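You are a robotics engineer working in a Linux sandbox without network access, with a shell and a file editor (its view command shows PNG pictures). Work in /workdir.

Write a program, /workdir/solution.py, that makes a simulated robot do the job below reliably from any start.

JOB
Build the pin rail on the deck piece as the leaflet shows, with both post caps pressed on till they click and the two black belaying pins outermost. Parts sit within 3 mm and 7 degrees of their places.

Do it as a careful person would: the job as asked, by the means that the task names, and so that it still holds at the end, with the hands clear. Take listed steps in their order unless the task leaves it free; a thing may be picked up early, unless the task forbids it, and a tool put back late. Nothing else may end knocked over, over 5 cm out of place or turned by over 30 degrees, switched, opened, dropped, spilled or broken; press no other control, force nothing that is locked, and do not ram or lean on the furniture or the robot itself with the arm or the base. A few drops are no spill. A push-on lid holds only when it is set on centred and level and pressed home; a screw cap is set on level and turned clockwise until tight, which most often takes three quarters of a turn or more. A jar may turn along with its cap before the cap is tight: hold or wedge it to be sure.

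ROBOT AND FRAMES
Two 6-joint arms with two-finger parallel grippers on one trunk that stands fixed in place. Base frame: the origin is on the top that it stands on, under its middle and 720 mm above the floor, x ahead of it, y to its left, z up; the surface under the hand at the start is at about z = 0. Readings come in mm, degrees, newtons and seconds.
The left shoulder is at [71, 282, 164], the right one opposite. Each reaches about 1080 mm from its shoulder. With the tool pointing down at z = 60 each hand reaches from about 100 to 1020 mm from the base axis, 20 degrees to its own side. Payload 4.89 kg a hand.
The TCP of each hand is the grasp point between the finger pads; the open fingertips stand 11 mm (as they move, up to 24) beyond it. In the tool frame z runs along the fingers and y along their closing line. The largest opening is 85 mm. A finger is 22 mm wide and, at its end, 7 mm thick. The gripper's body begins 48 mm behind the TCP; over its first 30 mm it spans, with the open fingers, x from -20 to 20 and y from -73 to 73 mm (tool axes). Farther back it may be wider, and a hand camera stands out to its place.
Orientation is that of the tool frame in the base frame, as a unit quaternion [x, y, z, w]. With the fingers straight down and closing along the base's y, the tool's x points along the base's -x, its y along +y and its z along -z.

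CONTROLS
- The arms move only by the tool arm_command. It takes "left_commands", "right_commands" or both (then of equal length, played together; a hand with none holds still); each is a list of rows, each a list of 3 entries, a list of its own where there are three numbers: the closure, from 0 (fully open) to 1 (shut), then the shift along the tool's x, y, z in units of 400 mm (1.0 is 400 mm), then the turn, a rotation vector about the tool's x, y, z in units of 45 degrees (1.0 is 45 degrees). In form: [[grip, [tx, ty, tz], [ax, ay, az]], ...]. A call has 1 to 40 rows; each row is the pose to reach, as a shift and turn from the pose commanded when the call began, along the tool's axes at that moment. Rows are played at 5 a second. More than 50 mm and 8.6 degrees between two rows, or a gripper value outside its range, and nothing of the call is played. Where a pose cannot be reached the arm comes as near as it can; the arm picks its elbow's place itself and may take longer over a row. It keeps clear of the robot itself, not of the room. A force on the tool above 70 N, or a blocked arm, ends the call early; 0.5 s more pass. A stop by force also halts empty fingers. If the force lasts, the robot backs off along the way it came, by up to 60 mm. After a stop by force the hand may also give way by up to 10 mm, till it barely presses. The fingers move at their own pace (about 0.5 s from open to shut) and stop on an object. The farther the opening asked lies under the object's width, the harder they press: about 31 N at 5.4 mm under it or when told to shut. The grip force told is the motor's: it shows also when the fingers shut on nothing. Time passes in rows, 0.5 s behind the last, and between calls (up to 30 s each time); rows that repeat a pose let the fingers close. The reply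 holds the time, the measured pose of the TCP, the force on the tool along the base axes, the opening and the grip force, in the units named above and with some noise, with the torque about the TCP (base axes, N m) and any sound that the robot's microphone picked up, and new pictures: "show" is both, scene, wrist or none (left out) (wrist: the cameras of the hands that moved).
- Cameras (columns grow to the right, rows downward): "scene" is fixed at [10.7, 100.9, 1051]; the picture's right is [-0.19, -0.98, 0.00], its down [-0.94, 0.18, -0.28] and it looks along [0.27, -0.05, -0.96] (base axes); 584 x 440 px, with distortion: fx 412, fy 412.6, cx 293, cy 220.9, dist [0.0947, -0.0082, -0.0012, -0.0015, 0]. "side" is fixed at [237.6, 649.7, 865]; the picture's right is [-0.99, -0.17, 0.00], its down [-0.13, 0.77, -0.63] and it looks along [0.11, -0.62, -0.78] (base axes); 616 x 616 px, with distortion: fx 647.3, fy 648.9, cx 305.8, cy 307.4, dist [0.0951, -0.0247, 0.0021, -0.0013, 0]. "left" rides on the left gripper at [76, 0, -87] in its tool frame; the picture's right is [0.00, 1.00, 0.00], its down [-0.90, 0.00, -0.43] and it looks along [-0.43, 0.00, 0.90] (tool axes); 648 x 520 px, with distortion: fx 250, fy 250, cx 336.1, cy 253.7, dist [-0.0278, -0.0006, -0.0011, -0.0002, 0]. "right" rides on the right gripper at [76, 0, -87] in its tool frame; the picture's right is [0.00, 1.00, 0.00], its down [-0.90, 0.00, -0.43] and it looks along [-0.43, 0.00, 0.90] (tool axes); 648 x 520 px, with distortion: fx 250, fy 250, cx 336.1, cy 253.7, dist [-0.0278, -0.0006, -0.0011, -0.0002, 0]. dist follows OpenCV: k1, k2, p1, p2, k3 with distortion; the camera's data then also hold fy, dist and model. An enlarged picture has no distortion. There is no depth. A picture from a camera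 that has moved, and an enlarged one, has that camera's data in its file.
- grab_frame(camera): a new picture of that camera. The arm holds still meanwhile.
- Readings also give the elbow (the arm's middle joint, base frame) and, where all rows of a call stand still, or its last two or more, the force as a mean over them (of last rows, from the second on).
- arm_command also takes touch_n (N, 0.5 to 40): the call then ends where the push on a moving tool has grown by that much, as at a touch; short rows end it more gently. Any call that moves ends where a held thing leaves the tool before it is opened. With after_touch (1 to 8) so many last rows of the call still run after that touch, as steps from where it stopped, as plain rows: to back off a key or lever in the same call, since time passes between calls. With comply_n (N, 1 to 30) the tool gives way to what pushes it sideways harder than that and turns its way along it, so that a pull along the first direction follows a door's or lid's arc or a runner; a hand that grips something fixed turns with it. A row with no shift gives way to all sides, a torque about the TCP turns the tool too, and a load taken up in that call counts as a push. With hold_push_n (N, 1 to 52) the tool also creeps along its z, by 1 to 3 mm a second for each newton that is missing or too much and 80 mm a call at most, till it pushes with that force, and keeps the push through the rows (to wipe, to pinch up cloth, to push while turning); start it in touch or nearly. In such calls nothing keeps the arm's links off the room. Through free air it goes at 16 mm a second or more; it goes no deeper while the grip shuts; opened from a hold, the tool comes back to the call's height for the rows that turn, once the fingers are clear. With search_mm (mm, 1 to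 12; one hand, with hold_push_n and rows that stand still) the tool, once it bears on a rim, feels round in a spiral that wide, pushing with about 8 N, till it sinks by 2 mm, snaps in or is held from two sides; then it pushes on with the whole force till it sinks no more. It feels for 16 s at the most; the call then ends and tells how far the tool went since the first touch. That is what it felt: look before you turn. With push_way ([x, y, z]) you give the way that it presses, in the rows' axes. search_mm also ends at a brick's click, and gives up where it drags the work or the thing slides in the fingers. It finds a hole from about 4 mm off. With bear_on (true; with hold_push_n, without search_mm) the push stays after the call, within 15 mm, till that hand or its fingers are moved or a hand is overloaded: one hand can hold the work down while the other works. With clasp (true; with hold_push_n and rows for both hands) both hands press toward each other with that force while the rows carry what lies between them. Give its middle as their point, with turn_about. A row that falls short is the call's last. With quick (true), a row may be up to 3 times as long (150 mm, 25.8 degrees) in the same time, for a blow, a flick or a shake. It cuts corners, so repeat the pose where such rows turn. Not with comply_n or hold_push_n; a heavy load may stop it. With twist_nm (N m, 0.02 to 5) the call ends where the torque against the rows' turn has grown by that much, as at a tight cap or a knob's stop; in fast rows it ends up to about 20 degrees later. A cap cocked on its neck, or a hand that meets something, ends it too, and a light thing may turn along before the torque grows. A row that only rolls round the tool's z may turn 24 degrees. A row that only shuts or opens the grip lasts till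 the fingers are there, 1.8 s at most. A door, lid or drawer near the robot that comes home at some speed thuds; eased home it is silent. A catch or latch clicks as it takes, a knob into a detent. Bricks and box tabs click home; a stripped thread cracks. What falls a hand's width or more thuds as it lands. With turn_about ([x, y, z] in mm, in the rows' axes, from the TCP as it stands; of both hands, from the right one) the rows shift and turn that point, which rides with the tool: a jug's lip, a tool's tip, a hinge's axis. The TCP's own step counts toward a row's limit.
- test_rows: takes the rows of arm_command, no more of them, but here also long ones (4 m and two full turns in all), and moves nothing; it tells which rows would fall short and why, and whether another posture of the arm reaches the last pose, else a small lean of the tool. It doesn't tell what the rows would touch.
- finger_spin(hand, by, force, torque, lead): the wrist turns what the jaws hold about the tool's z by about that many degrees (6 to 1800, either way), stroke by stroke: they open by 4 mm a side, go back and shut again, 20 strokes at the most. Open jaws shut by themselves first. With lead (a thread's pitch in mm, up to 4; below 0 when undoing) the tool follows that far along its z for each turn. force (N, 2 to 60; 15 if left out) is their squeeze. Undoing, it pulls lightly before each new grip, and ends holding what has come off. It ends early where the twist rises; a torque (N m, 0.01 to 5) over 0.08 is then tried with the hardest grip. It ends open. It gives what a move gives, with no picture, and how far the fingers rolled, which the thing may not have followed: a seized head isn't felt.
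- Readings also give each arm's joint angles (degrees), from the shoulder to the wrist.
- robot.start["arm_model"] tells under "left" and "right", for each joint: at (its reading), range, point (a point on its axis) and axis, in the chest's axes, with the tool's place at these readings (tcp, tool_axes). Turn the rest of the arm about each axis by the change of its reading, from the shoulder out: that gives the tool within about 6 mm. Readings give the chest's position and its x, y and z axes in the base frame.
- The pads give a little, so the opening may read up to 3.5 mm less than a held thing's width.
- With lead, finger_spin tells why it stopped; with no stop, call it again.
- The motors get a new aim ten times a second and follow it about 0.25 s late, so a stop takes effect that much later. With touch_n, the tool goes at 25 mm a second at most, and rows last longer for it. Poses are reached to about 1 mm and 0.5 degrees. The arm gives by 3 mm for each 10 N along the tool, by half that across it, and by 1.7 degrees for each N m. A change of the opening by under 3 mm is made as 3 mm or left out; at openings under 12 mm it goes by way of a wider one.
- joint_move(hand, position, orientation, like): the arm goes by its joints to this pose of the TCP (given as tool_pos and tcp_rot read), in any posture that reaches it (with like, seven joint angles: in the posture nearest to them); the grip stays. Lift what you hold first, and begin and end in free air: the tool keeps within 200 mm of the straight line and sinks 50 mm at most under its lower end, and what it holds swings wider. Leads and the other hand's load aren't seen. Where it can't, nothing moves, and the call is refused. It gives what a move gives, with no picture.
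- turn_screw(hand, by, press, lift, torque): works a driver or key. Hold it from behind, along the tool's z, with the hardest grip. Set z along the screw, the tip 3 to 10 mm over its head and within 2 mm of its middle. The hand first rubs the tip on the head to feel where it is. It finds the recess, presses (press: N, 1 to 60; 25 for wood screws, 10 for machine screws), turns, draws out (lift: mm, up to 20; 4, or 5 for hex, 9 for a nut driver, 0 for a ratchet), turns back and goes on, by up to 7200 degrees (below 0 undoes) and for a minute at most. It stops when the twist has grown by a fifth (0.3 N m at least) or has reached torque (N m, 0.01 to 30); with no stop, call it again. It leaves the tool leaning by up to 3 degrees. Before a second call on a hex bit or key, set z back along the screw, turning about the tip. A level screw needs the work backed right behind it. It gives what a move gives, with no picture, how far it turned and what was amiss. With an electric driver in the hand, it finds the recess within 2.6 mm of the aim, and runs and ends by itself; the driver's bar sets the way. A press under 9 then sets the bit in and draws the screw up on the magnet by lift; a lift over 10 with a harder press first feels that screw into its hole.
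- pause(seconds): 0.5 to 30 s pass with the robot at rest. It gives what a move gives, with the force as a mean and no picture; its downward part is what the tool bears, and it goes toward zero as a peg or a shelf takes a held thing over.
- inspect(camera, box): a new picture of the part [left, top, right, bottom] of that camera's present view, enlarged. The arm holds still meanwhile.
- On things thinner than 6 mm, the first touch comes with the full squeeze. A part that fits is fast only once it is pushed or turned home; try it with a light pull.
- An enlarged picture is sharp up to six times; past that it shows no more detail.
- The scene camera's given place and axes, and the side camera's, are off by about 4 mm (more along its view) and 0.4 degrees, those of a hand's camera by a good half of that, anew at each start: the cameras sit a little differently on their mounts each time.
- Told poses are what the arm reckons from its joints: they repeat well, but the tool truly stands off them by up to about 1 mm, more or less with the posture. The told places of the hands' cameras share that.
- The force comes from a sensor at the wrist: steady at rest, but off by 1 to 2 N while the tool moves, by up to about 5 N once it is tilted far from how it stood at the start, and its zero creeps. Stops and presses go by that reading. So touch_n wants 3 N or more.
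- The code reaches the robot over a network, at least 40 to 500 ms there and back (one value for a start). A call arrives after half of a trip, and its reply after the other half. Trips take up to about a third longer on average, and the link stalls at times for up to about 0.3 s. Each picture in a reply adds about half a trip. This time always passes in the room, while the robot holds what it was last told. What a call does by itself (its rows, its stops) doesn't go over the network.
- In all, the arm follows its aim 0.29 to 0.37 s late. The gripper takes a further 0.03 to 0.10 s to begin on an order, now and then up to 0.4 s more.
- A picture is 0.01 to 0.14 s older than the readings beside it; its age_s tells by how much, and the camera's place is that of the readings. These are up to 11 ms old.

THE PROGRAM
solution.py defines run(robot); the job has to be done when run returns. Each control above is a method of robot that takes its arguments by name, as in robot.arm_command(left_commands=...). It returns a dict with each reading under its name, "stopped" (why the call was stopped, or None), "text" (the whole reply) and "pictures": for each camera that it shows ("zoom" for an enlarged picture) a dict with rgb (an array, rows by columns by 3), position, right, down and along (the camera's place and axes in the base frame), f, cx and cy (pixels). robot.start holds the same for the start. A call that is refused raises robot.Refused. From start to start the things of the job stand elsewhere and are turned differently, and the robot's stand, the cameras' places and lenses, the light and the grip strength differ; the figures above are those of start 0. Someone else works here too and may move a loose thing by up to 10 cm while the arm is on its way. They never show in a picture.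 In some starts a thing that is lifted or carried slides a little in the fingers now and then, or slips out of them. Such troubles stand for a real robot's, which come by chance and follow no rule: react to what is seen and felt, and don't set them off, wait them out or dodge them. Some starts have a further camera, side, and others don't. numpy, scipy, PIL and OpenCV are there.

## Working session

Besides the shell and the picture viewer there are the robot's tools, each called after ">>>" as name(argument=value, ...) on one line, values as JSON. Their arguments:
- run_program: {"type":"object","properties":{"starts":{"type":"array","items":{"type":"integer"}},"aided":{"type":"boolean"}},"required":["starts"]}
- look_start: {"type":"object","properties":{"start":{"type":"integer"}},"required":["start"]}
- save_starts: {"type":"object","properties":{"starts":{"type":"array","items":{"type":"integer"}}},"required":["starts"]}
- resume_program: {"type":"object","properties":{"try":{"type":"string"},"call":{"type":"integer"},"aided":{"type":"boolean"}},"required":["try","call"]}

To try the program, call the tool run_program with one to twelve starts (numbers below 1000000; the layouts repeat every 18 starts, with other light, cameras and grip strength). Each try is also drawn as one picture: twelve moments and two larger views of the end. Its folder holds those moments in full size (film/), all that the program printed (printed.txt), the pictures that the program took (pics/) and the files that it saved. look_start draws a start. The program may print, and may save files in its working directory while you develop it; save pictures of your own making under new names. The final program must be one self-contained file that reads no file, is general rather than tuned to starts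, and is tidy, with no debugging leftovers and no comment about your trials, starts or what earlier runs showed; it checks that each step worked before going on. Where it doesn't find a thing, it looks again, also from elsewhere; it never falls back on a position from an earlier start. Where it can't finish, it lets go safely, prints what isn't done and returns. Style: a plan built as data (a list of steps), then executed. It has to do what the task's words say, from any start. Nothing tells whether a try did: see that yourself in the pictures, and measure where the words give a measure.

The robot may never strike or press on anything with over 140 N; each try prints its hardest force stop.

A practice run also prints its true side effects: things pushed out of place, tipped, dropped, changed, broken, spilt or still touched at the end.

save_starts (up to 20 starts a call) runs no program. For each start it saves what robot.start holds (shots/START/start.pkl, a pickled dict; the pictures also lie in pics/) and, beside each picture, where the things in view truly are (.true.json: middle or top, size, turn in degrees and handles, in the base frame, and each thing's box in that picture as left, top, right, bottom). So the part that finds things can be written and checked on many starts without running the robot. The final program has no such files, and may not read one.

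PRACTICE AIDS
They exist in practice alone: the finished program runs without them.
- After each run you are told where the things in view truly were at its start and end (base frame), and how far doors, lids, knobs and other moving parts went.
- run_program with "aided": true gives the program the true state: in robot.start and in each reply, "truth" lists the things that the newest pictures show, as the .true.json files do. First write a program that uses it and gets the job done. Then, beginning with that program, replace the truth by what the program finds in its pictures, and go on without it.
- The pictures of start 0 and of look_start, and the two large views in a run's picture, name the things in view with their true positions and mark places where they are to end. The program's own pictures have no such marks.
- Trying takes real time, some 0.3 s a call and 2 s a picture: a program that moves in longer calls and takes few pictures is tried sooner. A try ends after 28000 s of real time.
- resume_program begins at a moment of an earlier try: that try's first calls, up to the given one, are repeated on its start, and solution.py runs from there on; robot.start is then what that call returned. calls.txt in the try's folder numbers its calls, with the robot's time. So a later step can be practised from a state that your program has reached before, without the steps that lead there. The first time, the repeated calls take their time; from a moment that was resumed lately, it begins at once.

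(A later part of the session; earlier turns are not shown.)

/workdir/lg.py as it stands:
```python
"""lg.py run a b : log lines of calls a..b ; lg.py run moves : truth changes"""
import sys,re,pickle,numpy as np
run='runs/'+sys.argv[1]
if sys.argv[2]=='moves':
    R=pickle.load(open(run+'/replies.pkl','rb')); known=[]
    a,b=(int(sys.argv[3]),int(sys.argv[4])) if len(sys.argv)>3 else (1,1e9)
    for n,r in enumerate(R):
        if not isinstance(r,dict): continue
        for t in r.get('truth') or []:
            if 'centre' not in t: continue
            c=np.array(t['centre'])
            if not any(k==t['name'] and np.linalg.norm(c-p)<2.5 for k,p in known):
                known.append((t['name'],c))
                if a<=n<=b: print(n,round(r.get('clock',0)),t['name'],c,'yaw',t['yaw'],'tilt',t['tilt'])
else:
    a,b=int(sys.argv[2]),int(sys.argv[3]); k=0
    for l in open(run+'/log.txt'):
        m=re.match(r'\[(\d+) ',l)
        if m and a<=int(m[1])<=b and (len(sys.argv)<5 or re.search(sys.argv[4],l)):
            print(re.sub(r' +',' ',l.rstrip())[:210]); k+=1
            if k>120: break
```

>>> run_program(starts=[48,56,57,61,64,65,66,67,68,69,70,71], aided=true)

```text
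start 48: the program ran to its end; ended at 2233 s after 1334 calls; force stops 0; side effects: none; picture: runs/026_start48/film.png
truly, at the start (base frame, mm): bitt post middle [340.0, 125.0, 60.0], turned -90.0 degrees; bitt post middle [340.0, 180.0, 60.0], turned -90.0 degrees; pin rail middle [155.0, -32.0, 15.0], turned -116.0 degrees; iron belaying pin middle [345.0, -280.0, 40.0], turned -90.0 degrees; wooden belaying pin middle [345.0, -225.0, 40.0], turned -90.0 degrees; wooden belaying pin middle [280.0, -225.0, 40.0], turned -90.0 degrees; wooden belaying pin middle [280.0, -280.0, 40.0], turned -90.0 degrees; wooden belaying pin middle [215.0, -280.0, 40.0], turned -90.0 degrees; iron belaying pin middle [215.0, -225.0, 40.0], turned -90.0 degrees; post cap middle [169.0, 204.0, 21.0], turned -120.0 degrees; post cap middle [153.0, 161.0, 12.0], turned 95.0 degrees; pin rail leaflet middle [575.0, -56.0, 133.0], turned -90.0 degrees; deck piece middle [280.0, -50.0, 22.0], turned -90.0 degrees; pin rail board middle [290.0, -50.0, 16.0], turned -90.0 degrees
truly, at the end (base frame, mm): bitt post middle [280.0, -154.0, 71.0], turned -90.0 degrees; bitt post middle [280.0, 54.0, 71.0], turned -90.0 degrees; pin rail middle [280.0, -50.0, 107.0], turned -90.0 degrees; iron belaying pin middle [280.0, -120.0, 113.0], turned -150.0 degrees; wooden belaying pin middle [280.0, -92.0, 113.0], turned -150.0 degrees; wooden belaying pin middle [280.0, -64.0, 113.0], turned -91.0 degrees; wooden belaying pin middle [465.0, 15.0, 5.0], turned 16.0 degrees; wooden belaying pin middle [280.0, -36.0, 113.0], turned -122.0 degrees; iron belaying pin middle [280.0, 20.0, 113.0], turned -30.0 degrees; post cap middle [280.0, -154.0, 126.0], turned -120.0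 degrees; post cap middle [280.0, 54.0, 126.0], turned -89.0 degrees; pin rail leaflet middle [575.0, -56.0, 133.0], turned -90.0 degrees
Trouble with 'set the right cap': the cap slipped out of the fingers
Trouble with 'set the left cap': the cap was not reached, as the fingers touched something
Trouble with 'set the left cap': the cap was not reached, as the fingers touched something
Trouble with 'set the left cap': the cap was not reached, as the fingers touched something
Trouble with 'set a wooden pin in hole 3': the wooden pin slipped out of the fingers
Trouble with 'set a wooden pin in hole 3': the wooden pin slipped out of the fingers
Trouble with 'set a wooden pin in hole 3': the wooden pin is not to be seen where it was
Trouble with 'set a wooden pin in hole 3': the wooden pin is not to be seen where it was
Trouble with 'set a wooden pin in hole 5': the wooden pin lies where no hand can take it
Trouble with 'set a wooden pin in hole 5': the wooden pin lies where no hand can take it
Trouble with 'set a wooden pin in hole 5': the wooden pin lies where no hand can take it
Trouble with 'set a wooden pin in hole 5': the wooden pin is not to be seen where it was
Trouble with 'set a wooden pin in hole 5': the wooden pin lies where no hand can take it
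Trouble with 'set a wooden pin in hole 5': the wooden pin lies where no hand can take it
Trouble with 'set a wooden pin in hole 5': the wooden pin lies where no hand can take it
Trouble with 'set a wooden pin in hole 5': the wooden pin lies where no hand can take it
Trouble with 'set a wooden pin in hole 5': the wooden pin lies where no hand can take it
Trouble with 'set a wooden pin in hole 5': the wooden pin lies where no hand can take it
Trouble with 'set a wooden pin in hole 5': the wooden pin lies where no hand can take it
Trouble with 'set a wooden pin in hole 5': the wooden pin lies where no hand can take it
Trouble with 'set a wooden pin in hole 5': the wooden pin lies where no hand can take it
Trouble with 'set a wooden pin in hole 5': the wooden pin lies where no hand can take it
Trouble with 'set a wooden pin in hole 5': the wooden pin lies where no hand can take it
Not done: set a wooden pin in hole 5

start 56: the program ran to its end; ended at 1191 s after 691 calls; force stops 0; side effects: none; picture: runs/026_start56/film.png
truly, at the start (base frame, mm): bitt post middle [390.0, 125.0, 60.0], turned -90.0 degrees; bitt post middle [390.0, 180.0, 60.0], turned -90.0 degrees; pin rail middle [202.0, -171.0, 13.0], turned -85.0 degrees; iron belaying pin middle [395.0, -280.0, 40.0], turned -90.0 degrees; wooden belaying pin middle [395.0, -225.0, 40.0], turned -90.0 degrees; wooden belaying pin middle [330.0, -225.0, 40.0], turned -90.0 degrees; wooden belaying pin middle [330.0, -280.0, 40.0], turned -90.0 degrees; wooden belaying pin middle [265.0, -280.0, 40.0], turned -90.0 degrees; iron belaying pin middle [265.0, -225.0, 40.0], turned -90.0 degrees; post cap middle [220.0, 142.0, 21.0], turned 147.0 degrees; post cap middle [319.0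, 205.0, 21.0], turned 45.0 degrees; pin rail leaflet middle [611.0, -38.0, 133.0], turned -92.0 degrees; deck piece middle [330.0, -50.0, 22.0], turned -90.0 degrees; pin rail board middle [340.0, -50.0, 16.0], turned -90.0 degrees
truly, at the end (base frame, mm): bitt post middle [330.0, -154.0, 71.0], turned -90.0 degrees; bitt post middle [330.0, 54.0, 71.0], turned -90.0 degrees; pin rail middle [331.0, -50.0, 107.0], turned -90.0 degrees; iron belaying pin middle [331.0, -120.0, 113.0], turned -164.0 degrees; wooden belaying pin middle [330.0, -92.0, 113.0], turned -161.0 degrees; wooden belaying pin middle [331.0, -8.0, 113.0], turned -90.0 degrees; wooden belaying pin middle [331.0, -64.0, 113.0], turned -29.0 degrees; wooden belaying pin middle [331.0, -36.0, 113.0], turned -150.0 degrees; iron belaying pin middle [331.0, 20.0, 113.0], turned 135.0 degrees; post cap middle [330.0, -154.0, 126.0], turned 150.0 degrees; post cap middle [330.0, 54.0, 126.0], turned 45.0 degrees; pin rail leaflet middle [611.0, -38.0, 133.0], turned -92.0 degrees
Trouble with 'lay the rail': the rail slipped out of the fingers
Trouble with 'set the left cap': the cap is not to be seen where it was
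Trouble with 'set a wooden pin in hole 2': the wooden pin slipped out of the fingers
Trouble with 'set a wooden pin in hole 2': the wooden pin slipped out of the fingers
Trouble with 'set a black pin in hole 6': the black pin slipped out of the fingers
Trouble with 'set a black pin in hole 6': the black pin slipped out of the fingers
The pin rail is built.

start 57: the program ran to its end; ended at 1047 s after 600 calls; force stops 0; side effects: none; picture: runs/026_start57/film.png
truly, at the start (base frame, mm): bitt post middle [290.0, 175.0, 60.0], turned -90.0 degrees; bitt post middle [290.0, 230.0, 60.0], turned -90.0 degrees; pin rail middle [141.0, 90.0, 16.0], turned 88.0 degrees; iron belaying pin middle [295.0, -230.0, 40.0], turned -90.0 degrees; wooden belaying pin middle [295.0, -175.0, 40.0], turned -90.0 degrees; wooden belaying pin middle [230.0, -175.0, 40.0], turned -90.0 degrees; wooden belaying pin middle [230.0, -230.0, 40.0], turned -90.0 degrees; wooden belaying pin middle [165.0, -230.0, 40.0], turned -90.0 degrees; iron belaying pin middle [165.0, -175.0, 40.0], turned -90.0 degrees; post cap middle [225.0, 190.0, 21.0], turned 137.0 degrees; post cap middle [251.0, 274.0, 12.0], turned -141.0 degrees; pin rail leaflet middle [531.0, -27.0, 133.0], turned -91.0 degrees
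truly, at the end (base frame, mm): bitt post middle [230.0, -105.0, 71.0], turned 0.0 degrees; bitt post middle [230.0, 104.0, 71.0], turned -90.0 degrees; pin rail middle [230.0, -1.0, 107.0], turned 90.0 degrees; iron belaying pin middle [230.0, 69.0, 113.0], turned -150.0 degrees; wooden belaying pin middle [231.0, -43.0, 113.0], turned -30.0 degrees; wooden belaying pin middle [230.0, -15.0, 113.0], turned -90.0 degrees; wooden belaying pin middle [230.0, 13.0, 113.0], turned -12.0 degrees; wooden belaying pin middle [230.0, 41.0, 113.0], turned -118.0 degrees; iron belaying pin middle [230.0, -71.0, 113.0], turned -150.0 degrees; post cap middle [230.0, -105.0, 126.0], turned 136.0 degrees; post cap middle [230.0, 104.0, 126.0], turned 134.0 degrees; pin rail leaflet middle [531.0, -27.0, 133.0], turned -91.0 degrees
Trouble with 'set the right post': the post slipped out of the fingers
Trouble with 'set a wooden pin in hole 4': the wooden pin slipped out of the fingers
Trouble with 'set a wooden pin in hole 4': the wooden pin slipped out of the fingers
The pin rail is built.

start 61: the program ran to its end; ended at 860 s after 515 calls; force stops 0; side effects: none; picture: runs/026_start61/film.png
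truly, at the start (base frame, mm): bitt post middle [390.0, 275.0, 60.0], turned -90.0 degrees; bitt post middle [390.0, 330.0, 60.0], turned -90.0 degrees; pin rail middle [247.0, 309.0, 16.0], turned 89.0 degrees; iron belaying pin middle [395.0, -130.0, 40.0], turned -90.0 degrees; wooden belaying pin middle [395.0, -75.0, 40.0], turned -90.0 degrees; wooden belaying pin middle [330.0, -75.0, 40.0], turned -90.0 degrees; wooden belaying pin middle [330.0, -130.0, 40.0], turned -90.0 degrees; wooden belaying pin middle [265.0, -130.0, 40.0], turned -90.0 degrees; iron belaying pin middle [265.0, -75.0, 40.0], turned -90.0 degrees; post cap middle [300.0, 275.0, 21.0], turned -90.0 degrees; post cap middle [307.0, 392.0, 9.0], turned -124.0 degrees; pin rail leaflet middle [612.0, 137.0, 133.0], turned -90.0 degrees; deck piece middle [330.0, 100.0, 22.0], turned -90.0 degrees; pin rail board middle [340.0, 100.0, 16.0], turned -90.0 degrees
truly, at the end (base frame, mm): bitt post middle [330.0, -5.0, 71.0], turned -90.0 degrees; bitt post middle [330.0, 203.0, 71.0], turned -90.0 degrees; pin rail middle [331.0, 99.0, 107.0], turned 90.0 degrees; iron belaying pin middle [331.0, 169.0, 113.0], turned -29.0 degrees; wooden belaying pin middle [331.0, 57.0, 113.0], turned -30.0 degrees; wooden belaying pin middle [331.0, 85.0, 113.0], turned -91.0 degrees; wooden belaying pin middle [331.0, 141.0, 113.0], turned -149.0 degrees; wooden belaying pin middle [331.0, 113.0, 113.0], turned -150.0 degrees; iron belaying pin middle [331.0, 29.0, 113.0], turned -151.0 degrees; post cap middle [330.0, -5.0, 126.0], turned -120.0 degrees; post cap middle [330.0, 203.0, 126.0], turned 106.0 degrees; pin rail leaflet middle [612.0, 137.0, 133.0], turned -90.0 degrees
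Trouble with 'set the right post': the post slipped out of the fingers
Trouble with 'set the right cap': the cap slipped out of the fingers
Trouble with 'set the left cap': the left arm did not arrive (None)
The pin rail is built.

start 64: the program ran to its end; ended at 702 s after 382 calls; force stops 0; side effects: none; picture: runs/026_start64/film.png
truly, at the start (base frame, mm): bitt post middle [390.0, 275.0, 60.0], turned -90.0 degrees; bitt post middle [390.0, 330.0, 60.0], turned -90.0 degrees; pin rail middle [213.0, 97.0, 16.0], turned -64.0 degrees; iron belaying pin middle [395.0, -130.0, 40.0], turned -90.0 degrees; wooden belaying pin middle [395.0, -75.0, 40.0], turned -90.0 degrees; wooden belaying pin middle [330.0, -75.0, 40.0], turned -90.0 degrees; wooden belaying pin middle [330.0, -130.0, 40.0], turned -90.0 degrees; wooden belaying pin middle [265.0, -130.0, 40.0], turned -90.0 degrees; iron belaying pin middle [265.0, -75.0, 40.0], turned -90.0 degrees; post cap middle [229.0, 244.0, 21.0], turned 15.0 degrees; post cap middle [250.0, 308.0, 21.0], turned 99.0 degrees; pin rail leaflet middle [620.0, 157.0, 133.0], turned -90.0 degrees; deck piece middle [330.0, 100.0, 22.0], turned -90.0 degrees; pin rail board middle [340.0, 100.0, 16.0], turned -90.0 degrees
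truly, at the end (base frame, mm): bitt post middle [331.0, -4.0, 71.0], turned -90.0 degrees; bitt post middle [331.0, 204.0, 71.0], turned -90.0 degrees; pin rail middle [331.0, 100.0, 107.0], turned -90.0 degrees; iron belaying pin middle [331.0, 170.0, 113.0], turned -151.0 degrees; wooden belaying pin middle [331.0, 58.0, 113.0], turned -30.0 degrees; wooden belaying pin middle [331.0, 86.0, 113.0], turned -91.0 degrees; wooden belaying pin middle [331.0, 142.0, 113.0], turned -151.0 degrees; wooden belaying pin middle [331.0, 114.0, 113.0], turned -150.0 degrees; iron belaying pin middle [331.0, 30.0, 113.0], turned -150.0 degrees; post cap middle [331.0, -4.0, 126.0], turned 14.0 degrees; post cap middle [331.0, 204.0, 126.0], turned 92.0 degrees; pin rail leaflet middle [620.0, 157.0, 133.0], turned -90.0 degrees
The pin rail is built.

start 65: the program ran to its end; ended at 4091 s after 2255 calls; force stops 0; side effects: bitts pin2 on the floor; picture: runs/026_start65/film.png
truly, at the start (base frame, mm): bitt post middle [390.0, 175.0, 60.0], turned -90.0 degrees; bitt post middle [390.0, 230.0, 60.0], turned -90.0 degrees; pin rail middle [243.0, 0.0, 16.0], turned -90.0 degrees; iron belaying pin middle [395.0, -230.0, 40.0], turned -90.0 degrees; wooden belaying pin middle [395.0, -175.0, 40.0], turned -90.0 degrees; wooden belaying pin middle [330.0, -175.0, 40.0], turned -90.0 degrees; wooden belaying pin middle [330.0, -230.0, 40.0], turned -90.0 degrees; wooden belaying pin middle [265.0, -230.0, 40.0], turned -90.0 degrees; iron belaying pin middle [265.0, -175.0, 40.0], turned -90.0 degrees; post cap middle [287.0, 189.0, 21.0], turned 71.0 degrees; post cap middle [447.0, 244.0, 21.0], turned -65.0 degrees; pin rail leaflet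 middle [612.0, 30.0, 133.0], turned -94.0 degrees; deck piece middle [330.0, 0.0, 22.0], turned -90.0 degrees; pin rail board middle [340.0, 0.0, 16.0], turned -90.0 degrees
truly, at the end (base frame, mm): bitt post middle [331.0, -104.0, 71.0], turned -90.0 degrees; bitt post middle [331.0, 104.0, 71.0], turned -90.0 degrees; pin rail middle [330.0, 0.0, 107.0], turned -90.0 degrees; iron belaying pin middle [331.0, -70.0, 113.0], turned -168.0 degrees; wooden belaying pin middle [330.0, 42.0, 113.0], turned 163.0 degrees; wooden belaying pin middle [-2.0, -295.0, -714.0], turned 65.0 degrees; wooden belaying pin middle [327.0, -53.0, 41.0], turned 135.0 degrees; wooden belaying pin middle [330.0, 14.0, 113.0], turned -133.0 degrees; iron belaying pin middle [330.0, 70.0, 113.0], turned -45.0 degrees; post cap middle [331.0, 104.0, 126.0], turned -149.0 degrees; post cap middle [331.0, -104.0, 126.0], turned 29.0 degrees
Trouble with 'set the right post': the post slipped out of the fingers
Trouble with 'set a wooden pin in hole 3': the wooden pin slipped out of the fingers
Trouble with 'set a wooden pin in hole 5': the wooden pin lies where no hand can take it
Trouble with 'set a wooden pin in hole 2': the wooden pin has left its seat
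Trouble with 'set a wooden pin in hole 3': the wooden pin has left its seat
Trouble with 'set a wooden pin in hole 3': the wooden pin lies where no hand can take it
Trouble with 'set a wooden pin in hole 3': the wooden pin lies where no hand can take it
Trouble with 'set a wooden pin in hole 3': the wooden pin is not to be seen where it was
Trouble with 'set a wooden pin in hole 3': the wooden pin lies where no hand can take it
Trouble with 'set a wooden pin in hole 3': the wooden pin lies where no hand can take it
Trouble with 'set the right cap': the cap has left its seat
Trouble with 'set the left cap': the cap has left its seat
Trouble with 'set a wooden pin in hole 2': the wooden pin has left its seat
Trouble with 'set the left cap': the hand has no room for the cap as it is held
Trouble with 'set a wooden pin in hole 2': the wooden pin lies where no hand can take it
Trouble with 'set a wooden pin in hole 2': the wooden pin lies where no hand can take it
Trouble with 'set a wooden pin in hole 2': the wooden pin lies where no hand can take it
Trouble with 'set a wooden pin in hole 2': the wooden pin lies where no hand can take it
Trouble with 'set a wooden pin in hole 2': the wooden pin lies where no hand can take it
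Trouble with 'set a wooden pin in hole 3': the wooden pin lies where no hand can take it
Trouble with 'set a wooden pin in hole 3': the wooden pin lies where no hand can take it
Trouble with 'set a wooden pin in hole 3': the wooden pin lies where no hand can take it
Trouble with 'set a wooden pin in hole 3': the wooden pin lies where no hand can take it
Trouble with 'set a wooden pin in hole 3': the wooden pin lies where no hand can take it
Not done: set a wooden pin in hole 2, set a wooden pin in hole 3

start 66: the program ran to its end; ended at 769 s after 393 calls; force stops 0; side effects: none; picture: runs/026_start66/film.png
truly, at the start (base frame, mm): bitt post middle [340.0, 125.0, 60.0], turned -90.0 degrees; bitt post middle [340.0, 180.0, 60.0], turned -90.0 degrees; pin rail middle [155.0, -32.0, 15.0], turned -116.0 degrees; iron belaying pin middle [345.0, -280.0, 40.0], turned -90.0 degrees; wooden belaying pin middle [345.0, -225.0, 40.0], turned -90.0 degrees; wooden belaying pin middle [280.0, -225.0, 40.0], turned -90.0 degrees; wooden belaying pin middle [280.0, -280.0, 40.0], turned -90.0 degrees; wooden belaying pin middle [215.0, -280.0, 40.0], turned -90.0 degrees; iron belaying pin middle [215.0, -225.0, 40.0], turned -90.0 degrees; post cap middle [169.0, 204.0, 21.0], turned -121.0 degrees; post cap middle [153.0, 161.0, 12.0], turned 95.0 degrees; pin rail leaflet middle [575.0, -56.0, 133.0], turned -90.0 degrees; deck piece middle [280.0, -50.0, 22.0], turned -90.0 degrees; pin rail board middle [290.0, -50.0, 16.0], turned -90.0 degrees
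truly, at the end (base frame, mm): bitt post middle [280.0, -154.0, 71.0], turned -90.0 degrees; bitt post middle [280.0, 54.0, 71.0], turned -90.0 degrees; pin rail middle [281.0, -50.0, 107.0], turned -90.0 degrees; iron belaying pin middle [280.0, -120.0, 113.0], turned -150.0 degrees; wooden belaying pin middle [280.0, -92.0, 113.0], turned -150.0 degrees; wooden belaying pin middle [281.0, -36.0, 113.0], turned -89.0 degrees; wooden belaying pin middle [280.0, -64.0, 113.0], turned -30.0 degrees; wooden belaying pin middle [281.0, -8.0, 113.0], turned -90.0 degrees; iron belaying pin middle [281.0, 20.0, 113.0], turned -150.0 degrees; post cap middle [280.0, -154.0, 126.0], turned -120.0 degrees; post cap middle [280.0, 54.0, 126.0], turned 93.0 degrees; pin rail leaflet middle [575.0, -56.0, 133.0], turned -90.0 degrees
The pin rail is built.

start 67: the program ran to its end; ended at 1067 s after 579 calls; force stops 0; side effects: none; picture: runs/026_start67/film.png
truly, at the start (base frame, mm): bitt post middle [340.0, 225.0, 60.0], turned -90.0 degrees; bitt post middle [340.0, 280.0, 60.0], turned -90.0 degrees; pin rail middle [156.0, 40.0, 15.0], turned -61.0 degrees; iron belaying pin middle [345.0, -180.0, 40.0], turned -90.0 degrees; wooden belaying pin middle [345.0, -125.0, 40.0], turned -90.0 degrees; wooden belaying pin middle [280.0, -125.0, 40.0], turned -90.0 degrees; wooden belaying pin middle [280.0, -180.0, 40.0], turned -90.0 degrees; wooden belaying pin middle [215.0, -180.0, 40.0], turned -90.0 degrees; iron belaying pin middle [215.0, -125.0, 40.0], turned -90.0 degrees; post cap middle [209.0, 207.0, 21.0], turned -34.0 degrees; post cap middle [260.0, 221.0, 21.0], turned -177.0 degrees; pin rail leaflet middle [554.0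, -16.0, 133.0], turned -86.0 degrees; deck piece middle [280.0, 50.0, 22.0], turned -90.0 degrees; pin rail board middle [290.0, 50.0, 16.0], turned -90.0 degrees
truly, at the end (base frame, mm): bitt post middle [280.0, -54.0, 71.0], turned -90.0 degrees; bitt post middle [280.0, 154.0, 71.0], turned 180.0 degrees; pin rail middle [280.0, 49.0, 107.0], turned -90.0 degrees; iron belaying pin middle [280.0, -21.0, 113.0], turned -30.0 degrees; wooden belaying pin middle [280.0, 7.0, 113.0], turned -149.0 degrees; wooden belaying pin middle [280.0, 35.0, 113.0], turned -58.0 degrees; wooden belaying pin middle [280.0, 91.0, 113.0], turned 2.0 degrees; wooden belaying pin middle [280.0, 63.0, 113.0], turned -150.0 degrees; iron belaying pin middle [280.0, 119.0, 113.0], turned -43.0 degrees; post cap middle [280.0, -54.0, 126.0], turned -76.0 degrees; post cap middle [280.0, 154.0, 126.0], turned -151.0 degrees; pin rail leaflet middle [554.0, -16.0, 133.0], turned -86.0 degrees
Trouble with 'set the right post': the post slipped out of the fingers
Trouble with 'set the left post': the post slipped out of the fingers
Trouble with 'set the right cap': the cap is not to be seen where it was
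Trouble with 'set the right cap': the cap slipped out of the fingers
Trouble with 'set a black pin in hole 1': the black pin slipped out of the fingers
The pin rail is built.

start 68: the program ran to its end; ended at 910 s after 556 calls; force stops 0; side effects: none; picture: runs/026_start68/film.png
truly, at the start (base frame, mm): bitt post middle [390.0, 275.0, 60.0], turned -90.0 degrees; bitt post middle [390.0, 330.0, 60.0], turned -90.0 degrees; pin rail middle [219.0, 134.0, 16.0], turned -73.0 degrees; iron belaying pin middle [395.0, -130.0, 40.0], turned -90.0 degrees; wooden belaying pin middle [395.0, -75.0, 40.0], turned -90.0 degrees; wooden belaying pin middle [330.0, -75.0, 40.0], turned -90.0 degrees; wooden belaying pin middle [330.0, -130.0, 40.0], turned -90.0 degrees; wooden belaying pin middle [265.0, -130.0, 40.0], turned -90.0 degrees; iron belaying pin middle [265.0, -75.0, 40.0], turned -90.0 degrees; post cap middle [201.0, 334.0, 12.0], turned -120.0 degrees; post cap middle [277.0, 287.0, 21.0], turned -8.0 degrees; pin rail leaflet middle [622.0, -16.0, 133.0], turned -88.0 degrees; deck piece middle [330.0, 100.0, 22.0], turned -90.0 degrees; pin rail board middle [340.0, 100.0, 16.0], turned -90.0 degrees
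truly, at the end (base frame, mm): bitt post middle [330.0, -4.0, 71.0], turned 0.0 degrees; bitt post middle [330.0, 204.0, 71.0], turned -90.0 degrees; pin rail middle [330.0, 100.0, 107.0], turned -90.0 degrees; iron belaying pin middle [330.0, 170.0, 113.0], turned -150.0 degrees; wooden belaying pin middle [330.0, 57.0, 113.0], turned -149.0 degrees; wooden belaying pin middle [330.0, 85.0, 113.0], turned -90.0 degrees; wooden belaying pin middle [330.0, 141.0, 113.0], turned -30.0 degrees; wooden belaying pin middle [330.0, 114.0, 113.0], turned -150.0 degrees; iron belaying pin middle [330.0, 29.0, 113.0], turned -48.0 degrees; post cap middle [330.0, 204.0, 126.0], turned -90.0 degrees; post cap middle [330.0, -4.0, 126.0], turned -17.0 degrees; pin rail leaflet middle [622.0, -16.0, 133.0], turned -88.0 degrees
Trouble with 'set the right post': the post slipped out of the fingers
Trouble with 'lay the rail': the rail slipped out of the fingers
Trouble with 'lay the rail': the rail slipped out of the fingers
Trouble with 'set the right cap': the cap slipped out of the fingers
The pin rail is built.

start 69: the program ran to its end; ended at 937 s after 563 calls; force stops 0; side effects: none; picture: runs/026_start69/film.png
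truly, at the start (base frame, mm): bitt post middle [340.0, 225.0, 60.0], turned -90.0 degrees; bitt post middle [340.0, 280.0, 60.0], turned -90.0 degrees; pin rail middle [177.0, 200.0, 16.0], turned -94.0 degrees; iron belaying pin middle [345.0, -180.0, 40.0], turned -90.0 degrees; wooden belaying pin middle [345.0, -125.0, 40.0], turned -90.0 degrees; wooden belaying pin middle [280.0, -125.0, 40.0], turned -90.0 degrees; wooden belaying pin middle [280.0, -180.0, 40.0], turned -90.0 degrees; wooden belaying pin middle [215.0, -180.0, 40.0], turned -90.0 degrees; iron belaying pin middle [215.0, -125.0, 40.0], turned -90.0 degrees; post cap middle [154.0, -8.0, 12.0], turned -179.0 degrees; post cap middle [246.0, 322.0, 12.0], turned 41.0 degrees; pin rail leaflet middle [545.0, 86.0, 133.0], turned -93.0 degrees; deck piece middle [280.0, 50.0, 22.0], turned -90.0 degrees; pin rail board middle [290.0, 50.0, 16.0], turned -90.0 degrees
truly, at the end (base frame, mm): bitt post middle [280.0, -54.0, 71.0], turned -90.0 degrees; bitt post middle [280.0, 154.0, 71.0], turned -90.0 degrees; pin rail middle [280.0, 50.0, 107.0], turned -90.0 degrees; iron belaying pin middle [281.0, 120.0, 113.0], turned -4.0 degrees; wooden belaying pin middle [280.0, 7.0, 113.0], turned 89.0 degrees; wooden belaying pin middle [280.0, 36.0, 113.0], turned -90.0 degrees; wooden belaying pin middle [280.0, 91.0, 113.0], turned -30.0 degrees; wooden belaying pin middle [280.0, 63.0, 113.0], turned -150.0 degrees; iron belaying pin middle [280.0, -21.0, 113.0], turned -22.0 degrees; post cap middle [280.0, -54.0, 126.0], turned -69.0 degrees; post cap middle [280.0, 154.0, 126.0], turned 44.0 degrees
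Trouble with 'set the right post': the post slipped out of the fingers
Trouble with 'set the right cap': the cap slipped out of the fingers
Trouble with 'set the right cap': the cap slipped out of the fingers
Trouble with 'set the right cap': the cap is not to be seen where it was
Trouble with 'set a wooden pin in hole 2': the wooden pin slipped out of the fingers
The pin rail is built.

start 70: the program ran to its end; ended at 738 s after 405 calls; force stops 0; side effects: none; picture: runs/026_start70/film.png
truly, at the start (base frame, mm): bitt post middle [340.0, 225.0, 60.0], turned -90.0 degrees; bitt post middle [340.0, 280.0, 60.0], turned -90.0 degrees; pin rail middle [193.0, 50.0, 16.0], turned -90.0 degrees; iron belaying pin middle [345.0, -180.0, 40.0], turned -90.0 degrees; wooden belaying pin middle [345.0, -125.0, 40.0], turned -90.0 degrees; wooden belaying pin middle [280.0, -125.0, 40.0], turned -90.0 degrees; wooden belaying pin middle [280.0, -180.0, 40.0], turned -90.0 degrees; wooden belaying pin middle [215.0, -180.0, 40.0], turned -90.0 degrees; iron belaying pin middle [215.0, -125.0, 40.0], turned -90.0 degrees; post cap middle [182.0, 264.0, 21.0], turned -3.0 degrees; post cap middle [426.0, 312.0, 12.0], turned 80.0 degrees; pin rail leaflet middle [569.0, 87.0, 133.0], turned -91.0 degrees; deck piece middle [280.0, 50.0, 22.0], turned -90.0 degrees
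truly, at the end (base frame, mm): bitt post middle [280.0, -55.0, 71.0], turned -90.0 degrees; bitt post middle [280.0, 153.0, 71.0], turned -90.0 degrees; pin rail middle [281.0, 49.0, 107.0], turned -90.0 degrees; iron belaying pin middle [281.0, 119.0, 113.0], turned -29.0 degrees; wooden belaying pin middle [280.0, 7.0, 113.0], turned -117.0 degrees; wooden belaying pin middle [281.0, 35.0, 113.0], turned -89.0 degrees; wooden belaying pin middle [281.0, 91.0, 113.0], turned -30.0 degrees; wooden belaying pin middle [280.0, 63.0, 113.0], turned -149.0 degrees; iron belaying pin middle [281.0, -21.0, 113.0], turned -30.0 degrees; post cap middle [280.0, 153.0, 126.0], turned 30.0 degrees; post cap middle [280.0, -55.0, 126.0], turned 46.0 degrees
The pin rail is built.

start 71: the program ran to its end; ended at 737 s after 410 calls; force stops 0; side effects: none; picture: runs/026_start71/film.png
truly, at the start (base frame, mm): bitt post middle [290.0, 225.0, 60.0], turned -90.0 degrees; bitt post middle [290.0, 280.0, 60.0], turned -90.0 degrees; pin rail middle [101.0, 43.0, 11.0], turned 89.0 degrees; iron belaying pin middle [295.0, -180.0, 40.0], turned -90.0 degrees; wooden belaying pin middle [295.0, -125.0, 40.0], turned -90.0 degrees; wooden belaying pin middle [230.0, -125.0, 40.0], turned -90.0 degrees; wooden belaying pin middle [230.0, -180.0, 40.0], turned -90.0 degrees; wooden belaying pin middle [165.0, -180.0, 40.0], turned -90.0 degrees; iron belaying pin middle [165.0, -125.0, 40.0], turned -90.0 degrees; post cap middle [249.0, 307.0, 21.0], turned -45.0 degrees; post cap middle [116.0, 216.0, 21.0], turned 102.0 degrees; pin rail leaflet middle [505.0, 73.0, 133.0], turned -92.0 degrees
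truly, at the end (base frame, mm): bitt post middle [230.0, -54.0, 71.0], turned -90.0 degrees; bitt post middle [230.0, 154.0, 71.0], turned -90.0 degrees; pin rail middle [230.0, 50.0, 107.0], turned 90.0 degrees; iron belaying pin middle [230.0, 120.0, 113.0], turned -30.0 degrees; wooden belaying pin middle [230.0, 8.0, 113.0], turned -151.0 degrees; wooden belaying pin middle [230.0, 36.0, 113.0], turned -90.0 degrees; wooden belaying pin middle [230.0, 92.0, 113.0], turned -151.0 degrees; wooden belaying pin middle [230.0, 64.0, 113.0], turned -31.0 degrees; iron belaying pin middle [230.0, -20.0, 113.0], turned -151.0 degrees; post cap middle [230.0, -54.0, 126.0], turned -45.0 degrees; post cap middle [230.0, 154.0, 126.0], turned 134.0 degrees
The pin rail is built.
```

```bash
cd /workdir; for r in runs/026_*; do echo == $r; grep -h ">>>" $r/log.txt | grep -v "Done\|fixtures" | cut -c1-130 | head -14; done
```

```text
== runs/026_start48
[137 232s] >>> INJECT cap [202.03 162.15 121.91]
[139 236s] >>> Trouble with 'set the right cap': the cap slipped out of the fingers
[188 317s] >>> Trouble with 'set the left cap': the cap was not reached, as the fingers touched something
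[213 363s] >>> Trouble with 'set the left cap': the cap was not reached, as the fingers touched something
[245 429s] >>> Trouble with 'set the left cap': the cap was not reached, as the fingers touched something
[377 673s] >>> INJECT wooden pin [288.22 -87.96 194.47]
[379 676s] >>> Trouble with 'set a wooden pin in hole 3': the wooden pin slipped out of the fingers
[446 779s] >>> INJECT wooden pin [ 280.2  -223.48  164.32]
[448 782s] >>> Trouble with 'set a wooden pin in hole 3': the wooden pin slipped out of the fingers
[554 984s] >>> Trouble with 'set a wooden pin in hole 3': the wooden pin is not to be seen where it was
[599 1054s] >>> Trouble with 'set a wooden pin in hole 3': the wooden pin is not to be seen where it was
[753 1300s] >>> Trouble with 'set a wooden pin in hole 5': the wooden pin lies where no hand can take it
[785 1350s] >>> Trouble with 'set a wooden pin in hole 5': the wooden pin lies where no hand can take it
[824 1420s] >>> Trouble with 'set a wooden pin in hole 5': the wooden pin lies where no hand can take it
== runs/026_start56
[123 209s] >>> Trouble with 'lay the rail': the rail slipped out of the fingers
[190 320s] >>> Trouble with 'set the left cap': the cap is not to be seen where it was
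[290 483s] >>> INJECT wooden pin [ 357.83 -133.87  190.54]
[292 486s] >>> Trouble with 'set a wooden pin in hole 2': the wooden pin slipped out of the fingers
[353 591s] >>> INJECT wooden pin [ 395.45 -224.8   190.74]
[355 594s] >>> Trouble with 'set a wooden pin in hole 2': the wooden pin slipped out of the fingers
[475 801s] >>> INJECT black pin [ 281.68 -198.61  200.91]
[477 804s] >>> Trouble with 'set a black pin in hole 6': the black pin slipped out of the fingers
[558 944s] >>> Trouble with 'set a black pin in hole 6': the black pin slipped out of the fingers
[691 1191s] >>> The pin rail is built.
== runs/026_start57
[66 115s] >>> INJECT post [266.59 -37.67 131.54]
[68 118s] >>> Trouble with 'set the right post': the post slipped out of the fingers
[328 561s] >>> INJECT wooden pin [ 229.85 -228.88  190.32]
[330 564s] >>> Trouble with 'set a wooden pin in hole 4': the wooden pin slipped out of the fingers
[355 610s] >>> INJECT wooden pin [ 240.54 -173.61  201.27]
[357 613s] >>> Trouble with 'set a wooden pin in hole 4': the wooden pin slipped out of the fingers
[600 1047s] >>> The pin rail is built.
== runs/026_start61
[81 124s] >>> INJECT post [390.46 274.48 120.97]
[83 127s] >>> Trouble with 'set the right post': the post slipped out of the fingers
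[240 388s] >>> INJECT cap [335.11  13.49 175.87]
[242 391s] >>> Trouble with 'set the right cap': the cap slipped out of the fingers
[288 466s] >>> Trouble with 'set the left cap': the left arm did not arrive (None)
[515 860s] >>> The pin rail is built.
== runs/026_start64
[59 98s] >>> INJECT deck [-12.  12.   0.   0.   0.  -4.] set the right post
[208 361s] >>> INJECT deck [ -5. -34.   0.   0.   0.  -7.] press the left cap
[382 702s] >>> The pin rail is built.
== runs/026_start65
[64 105s] >>> INJECT post [382.58  15.61 129.89]
[66 108s] >>> Trouble with 'set the right post': the post slipped out of the fingers
[279 462s] >>> INJECT wooden pin [355.91 -57.99 252.21]
[281 466s] >>> Trouble with 'set a wooden pin in hole 3': the wooden pin slipped out of the fingers
[402 693s] >>> Trouble with 'set a wooden pin in hole 5': the wooden pin lies where no hand can take it
[511 934s] >>> Trouble with 'set a wooden pin in hole 2': the wooden pin has left its seat
[519 946s] >>> Trouble with 'set a wooden pin in hole 3': the wooden pin has left its seat
[713 1271s] >>> Trouble with 'set a wooden pin in hole 3': the wooden pin lies where no hand can take it
[749 1338s] >>> Trouble with 'set a wooden pin in hole 3': the wooden pin lies where no hand can take it
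[797 1468s] >>> Trouble with 'set a wooden pin in hole 3': the wooden pin is not to be seen where it was
[842 1528s] >>> Trouble with 'set a wooden pin in hole 3': the wooden pin lies where no hand can take it
[876 1587s] >>> Trouble with 'set a wooden pin in hole 3': the wooden pin lies where no hand can take it
[891 1649s] >>> Trouble with 'set the right cap': the cap has left its seat
[900 1663s] >>> Trouble with 'set the left cap': the cap has left its seat
== runs/026_start66
[155 294s] >>> INJECT deck [-8. 15.  0.  0.  0. -1.] set the left cap
[317 606s] >>> INJECT deck [-26.  24.   0.   0.   0.  -2.] set a wooden pin in hole 5
[393 768s] >>> The pin rail is built.
== runs/026_start67
[67 121s] >>> INJECT post [279.87 -53.03 122.07]
[69 124s] >>> Trouble with 'set the right post': the post slipped out of the fingers
[100 182s] >>> INJECT post [339.42 279.39 121.05]
[102 186s] >>> Trouble with 'set the left post': the post slipped out of the fingers
[175 318s] >>> Trouble with 'set the right cap': the cap is not to be seen where it was
[199 364s] >>> Trouble with 'set the right cap': the cap slipped out of the fingers
[304 543s] >>> INJECT black pin [ 217.92 -120.02  190.99]
[306 546s] >>> Trouble with 'set a black pin in hole 1': the black pin slipped out of the fingers
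[579 1067s] >>> The pin rail is built.
== runs/026_start68
[64 95s] >>> INJECT post [395.38 199.72 126.53]
[66 98s] >>> Trouble with 'set the right post': the post slipped out of the fingers
[191 298s] >>> INJECT rail [218.24 134.48 116.9 ]
[193 301s] >>> Trouble with 'lay the rail': the rail slipped out of the fingers
[222 356s] >>> Trouble with 'lay the rail': the rail slipped out of the fingers
[278 454s] >>> INJECT cap [324.48 200.21 159.83]
[280 457s] >>> Trouble with 'set the right cap': the cap slipped out of the fingers
[556 910s] >>> The pin rail is built.
== runs/026_start69
[62 93s] >>> INJECT post [341.58  94.87 132.39]
[64 96s] >>> Trouble with 'set the right post': the post slipped out of the fingers
[161 260s] >>> INJECT cap [228.18 -35.1  143.2 ]
[163 264s] >>> Trouble with 'set the right cap': the cap slipped out of the fingers
[188 303s] >>> Trouble with 'set the right cap': the cap slipped out of the fingers
[220 362s] >>> Trouble with 'set the right cap': the cap is not to be seen where it was
[391 633s] >>> INJECT wooden pin [312.84 -50.57 196.71]
[393 636s] >>> Trouble with 'set a wooden pin in hole 2': the wooden pin slipped out of the fingers
[563 937s] >>> The pin rail is built.
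== runs/026_start70
[115 194s] >>> INJECT deck [-26.  28.   0.   0.   0.  10.] lay the rail
[181 316s] >>> INJECT deck [-17.  11.   0.   0.   0.  -7.] set the left cap
[405 738s] >>> The pin rail is built.
== runs/026_start71
[134 227s] >>> INJECT deck [-4. 38.  0.  0.  0. -5.] set the right cap
[216 374s] >>> INJECT deck [33.  5.  0.  0.  0.  7.] press the right cap
[410 736s] >>> The pin rail is built.
```

```bash
cd /workdir && python3 lg.py 026_start48 176 275 2>&1 | cut -c1-260 | grep -v "blobs\|holders\|rim q" | head -90
```

```text
[176 300s] cmd left 3 [281.4, -152.4, 141.9] F [0.1, -0.7, 0.3] gap 27.6
[177 302s] cmd left 6 [281.4, -152.0, 191.6] F [0.0, -0.4, -0.2] gap 27.6
[178 302s] sight q 1.00 [0.05 0.15 0.61] [-0.09 -0.03 0.04]
[178 302s] misfit shows_at cap [ 0.18 -0.61] q 0.96
[178 302s] >>> Done: set the right cap
[180 302s] MOVE cap 0.9s SEAT left tool [153.2 162.2 26.4] z[ 0. 0. -1.] x[-1. -0.05 -0. ] grip [-0. 0. 26.1] z[ 0. 0. -1.] x[-1. 0. -0.] 20 40 back [ 0. -0. 1.]
[182 308s] cmd left 19 [152.5, 162.7, 87.6] F [0.1, -1.1, 0.9] gap 40.5
[183 308s] track cap 0.2s q 0.91 fill 0.97 [153.5 161.7 12.6] err [0.5 0.7 0.6] inhand [-1.03 -1.71 87.08] [ 0.26 0.4 -57.29]
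[184 310s] cmd left 2 [153.8, 161.0, 81.5] F [0.1, -0.4, 0.5] gap 40.5
[185 313s] cmd left 11 {'touch_n': 5} [153.8, 160.9, 32.6] F [0.0, -0.3, 0.1] gap 40.5
[186 314s] cmd left 4 {'touch_n': 4} [153.7, 161.0, 31.4] F [0.4, -0.4, 0.7] gap 40.5 stopped in row 3 (left hand): the force on the tool changed by as much
[187 316s] cmd left 3 [153.7, 161.0, 31.4] F [0.4, -0.2, 0.4] gap 40.5
[188 317s] cmd left 5 [153.4, 161.6, 71.1] F [-0.5, -0.4, 0.1] gap 40.5
[188 317s] >>> Trouble with 'set the left cap': the cap was not reached, as the fingers touched something
[190 323s] cmd left 25 [541.4, 468.7, 369.3] F [0.1, -0.6, 0.0] gap 40.5
[193 330s] cmd left 25 [151.4, -40.8, 187.5] F [-0.2, -0.4, 1.1] gap 85.2
[193 330s] face left 0.3s [153. 162. 12.] from [ 151. -148. 230.] lean 27
[197 337s] cmd left 22 [169.4, 146.5, 195.4] F [-0.4, -0.3, 0.0] gap 85.2
[197 337s] face left 0.3s [154. 147. 20.] from [ 83. 146. 271.] lean 8
[201 344s] cmd left 26 [276.7, 209.1, 185.7] F [0.6, -1.8, 0.5] gap 85.2
[202 346s] cmd left 6 [290.9, 220.2, 160.7] F [0.6, -1.4, 0.9] gap 85.2
[202 346s] face left 0.4s [154. 147. 20.] from [380. 278. 204.] lean 28
[203 346s] locate cap [154. 147. 20.] 1.2s [153.2 162.1 13.8] [153.2 162.1 1.6] z[-0. -0. 1.] x[1. 0.05 0. ] q 0.90 fill 0.97 err [0.2 1.1 1.8]
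[205 346s] MOVE cap 1.5s SEAT left tool [153.1 162.1 26.2] z[ 0. 0. -1.] x[1. 0.05 0. ] grip [ 0. -0. 26.1] z[-0. 0. -1.] x[ 1. -0. -0.] 20 40 back [-0. 0. 1.]
[207 354s] cmd left 17 [152.9, 162.5, 86.4] F [0.0, -0.8, 0.4] gap 40.5
[208 354s] track cap 0.2s q 0.91 fill 0.99 [152.4 161.8 12.4] err [-0.6 0.8 0.4] inhand [-0.41 0.45 86.46] [ -0.15 0.2 -57.3 ]
[209 355s] cmd left 2 [152.2, 162.4, 81.4] F [0.3, -0.3, 0.7] gap 40.5
[210 358s] cmd left 11 {'touch_n': 5} [152.7, 161.6, 32.1] F [-0.7, -0.4, 0.4] gap 40.5
[211 360s] cmd left 4 {'touch_n': 4} [152.7, 161.6, 31.6] F [-0.3, -0.1, 0.9] gap 40.5 stopped in row 3 (left hand): the force on the tool changed by as much
[212 361s] cmd left 3 [152.7, 161.5, 31.6] F [-0.3, 0.0, 0.5] gap 40.5
[213 363s] cmd left 5 [152.0, 162.1, 71.4] F [-0.1, -0.8, 0.3] gap 40.5
[213 363s] >>> Trouble with 'set the left cap': the cap was not reached, as the fingers touched something
[215 369s] cmd left 26 [449.8, 293.9, 320.8] F [0.2, -0.4, 0.4] gap 40.5
[216 373s] cmd left 13 [539.9, 470.4, 370.3] F [0.0, -0.7, -0.4] gap 40.5
[219 380s] cmd left 24 [164.3, -48.7, 367.5] F [-0.4, 1.3, -0.1] gap 85.2
[219 380s] face left 0.3s [281. -49. 62.] from [ 60. -49. 415.] lean 24
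[220 380s] deck q 0.97 [282.2 -48.5 35. ] z[-0. 0. 1.] x[ 1. -0. 0.]
[223 387s] cmd left 22 [152.8, -42.5, 187.5] F [-0.2, -0.3, 0.8] gap 85.2
[223 387s] face left 0.4s [152. 162. 12.] from [ 153. -149. 230.] lean 27
[227 395s] cmd left 26 [177.0, 134.1, 201.6] F [0.3, -0.7, -0.1] gap 85.2
[228 397s] cmd left 5 [174.7, 143.3, 194.2] F [-0.1, -0.9, 0.3] gap 85.2
[228 397s] face left 0.3s [154. 147. 20.] from [118. 209. 270.] lean 8
[232 404s] cmd left 26 [272.2, 71.3, 196.4] F [-0.6, -0.8, 0.9] gap 85.2
[233 406s] cmd left 6 [284.5, 59.9, 159.3] F [-0.6, -0.9, 0.8] gap 85.2
[233 406s] face left 0.4s [154. 147. 20.] from [381. 16. 204.] lean 30
[234 406s] locate cap [154. 147. 20.] 1.3s [153.2 162.2 13.7] [153.2 162.2 1.5] z[-0. -0. 1.] x[1. 0.06 0. ] q 0.89 fill 0.94 err [0.2 1.2 1.7]
[236 406s] MOVE cap 1.3s SEAT left tool [153.2 162.2 26.2] z[ 0. 0. -1.] x[-1. -0.06 -0. ] grip [-0. 0. 26.1] z[ 0. 0. -1.] x[-1. 0. -0.] 20 40 back [ 0. -0. 1.]
[238 416s] cmd left 26 [192.6, 133.7, 204.2] F [-0.2, -0.7, 0.8] gap 39.6
[239 420s] cmd left 17 [153.6, 162.4, 86.8] F [-0.2, -0.1, 0.3] gap 39.6
[240 420s] track cap 0.3s q 0.91 fill 0.97 [153.5 161.7 12.6] err [0.5 0.7 0.6] inhand [ 0.54 -0.48 86.31] [ -0.16 -0.08 -57.3 ]
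[241 422s] cmd left 2 [153.7, 161.6, 81.1] F [0.2, -0.7, 0.2] gap 39.6
[242 424s] cmd left 11 {'touch_n': 5} [153.8, 161.5, 32.3] F [-0.1, -0.1, 0.5] gap 39.6
[243 426s] cmd left 4 {'touch_n': 4} [153.4, 161.4, 31.6] F [-0.6, -0.1, 0.8] gap 39.6 stopped in row 3 (left hand): the force on the tool changed by as much
[244 427s] cmd left 3 [153.4, 161.4, 31.6] F [-0.4, -0.1, 0.6] gap 39.6
[245 429s] cmd left 5 [153.5, 161.8, 71.1] F [-0.2, -0.4, 0.0] gap 39.9
[245 429s] >>> Trouble with 'set the left cap': the cap was not reached, as the fingers touched something
[247 435s] cmd left 25 [540.3, 470.5, 369.0] F [-0.1, -0.8, 0.4] gap 39.6
[250 442s] cmd left 26 [508.2, 138.1, 280.6] F [0.4, -0.5, 0.0] gap 85.2
[251 446s] cmd left 12 [489.1, 65.3, 257.7] F [0.4, -1.2, 0.2] gap 85.2
[251 446s] face left 0.6s [282. -48. 62.] from [578. 124. 301.] lean 28
[252 446s] deck q 0.97 [276.7 -49.3 35. ] z[-0. 0. 1.] x[1. 0. 0.]
[255 452s] cmd left 18 [265.6, 335.0, 186.9] F [1.3, -2.2, -0.3] gap 85.2
[255 452s] face left 0.3s [153. 162. 12.] from [310. 431. 231.] lean 31
[259 460s] cmd left 26 [258.9, 152.5, 162.1] F [0.2, -1.2, 1.2] gap 85.2
[259 460s] face left 0.3s [159. 173. 20.] from [221. 137. 269.] lean 23
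[263 466s] cmd left 23 [158.2, 17.7, 161.4] F [-0.3, 0.1, 1.0] gap 85.2
[263 466s] face left 0.4s [159. 173. 20.] from [158. -89. 204.] lean 27
[264 466s] locate cap [159. 173. 20.] 1.2s [154. 162.1 13.3] [154.1 162.2 1.1] z[-0. -0. 1.] x[1. 0.06 0. ] q 0.92 fill 0.97 err [1. 1.1 1.3]
[266 466s] MOVE cap 1.7s SEAT left tool [148. 161.7 26.7] z[ 0. 0. -1.] x[1. 0.06 0. ] grip [-6. 0. 26.6] z[-0. 0. -1.] x[ 1. -0. -0.] 20 40 back [ 0. -0. 1.]
[268 476s] cmd left 26 [162.1, 101.0, 205.3] F [-0.3, -0.4, 0.8] gap 40.5
[269 482s] cmd left 26 [148.0, 161.6, 135.7] F [0.1, 0.0, 0.5] gap 39.9
[270 484s] cmd left 3 [148.5, 161.4, 86.8] F [0.1, -0.7, 0.4] gap 39.9
[271 484s] track cap 0.2s q 0.94 fill 0.99 [152.4 161.6 12.5] err [-0.6 0.6 0.5] inhand [ 4.23 0.1 86.72] [ -0.2 -0.08 -57.3 ]
[272 486s] cmd left 2 [146.4, 161.3, 81.7] F [0.2, -0.1, 0.5] gap 39.9
[273 489s] cmd left 11 {'touch_n': 5} [146.6, 161.1, 33.3] F [-0.4, -0.3, -0.1] gap 39.9
[274 490s] cmd left 4 {'touch_n': 4} [146.6, 161.2, 26.5] F [-0.6, -0.3, 0.2] gap 40.5
[275 492s] cmd left 3 [146.6, 161.2, 26.6] F [-0.1, 0.0, 0.3] gap 20.1
```

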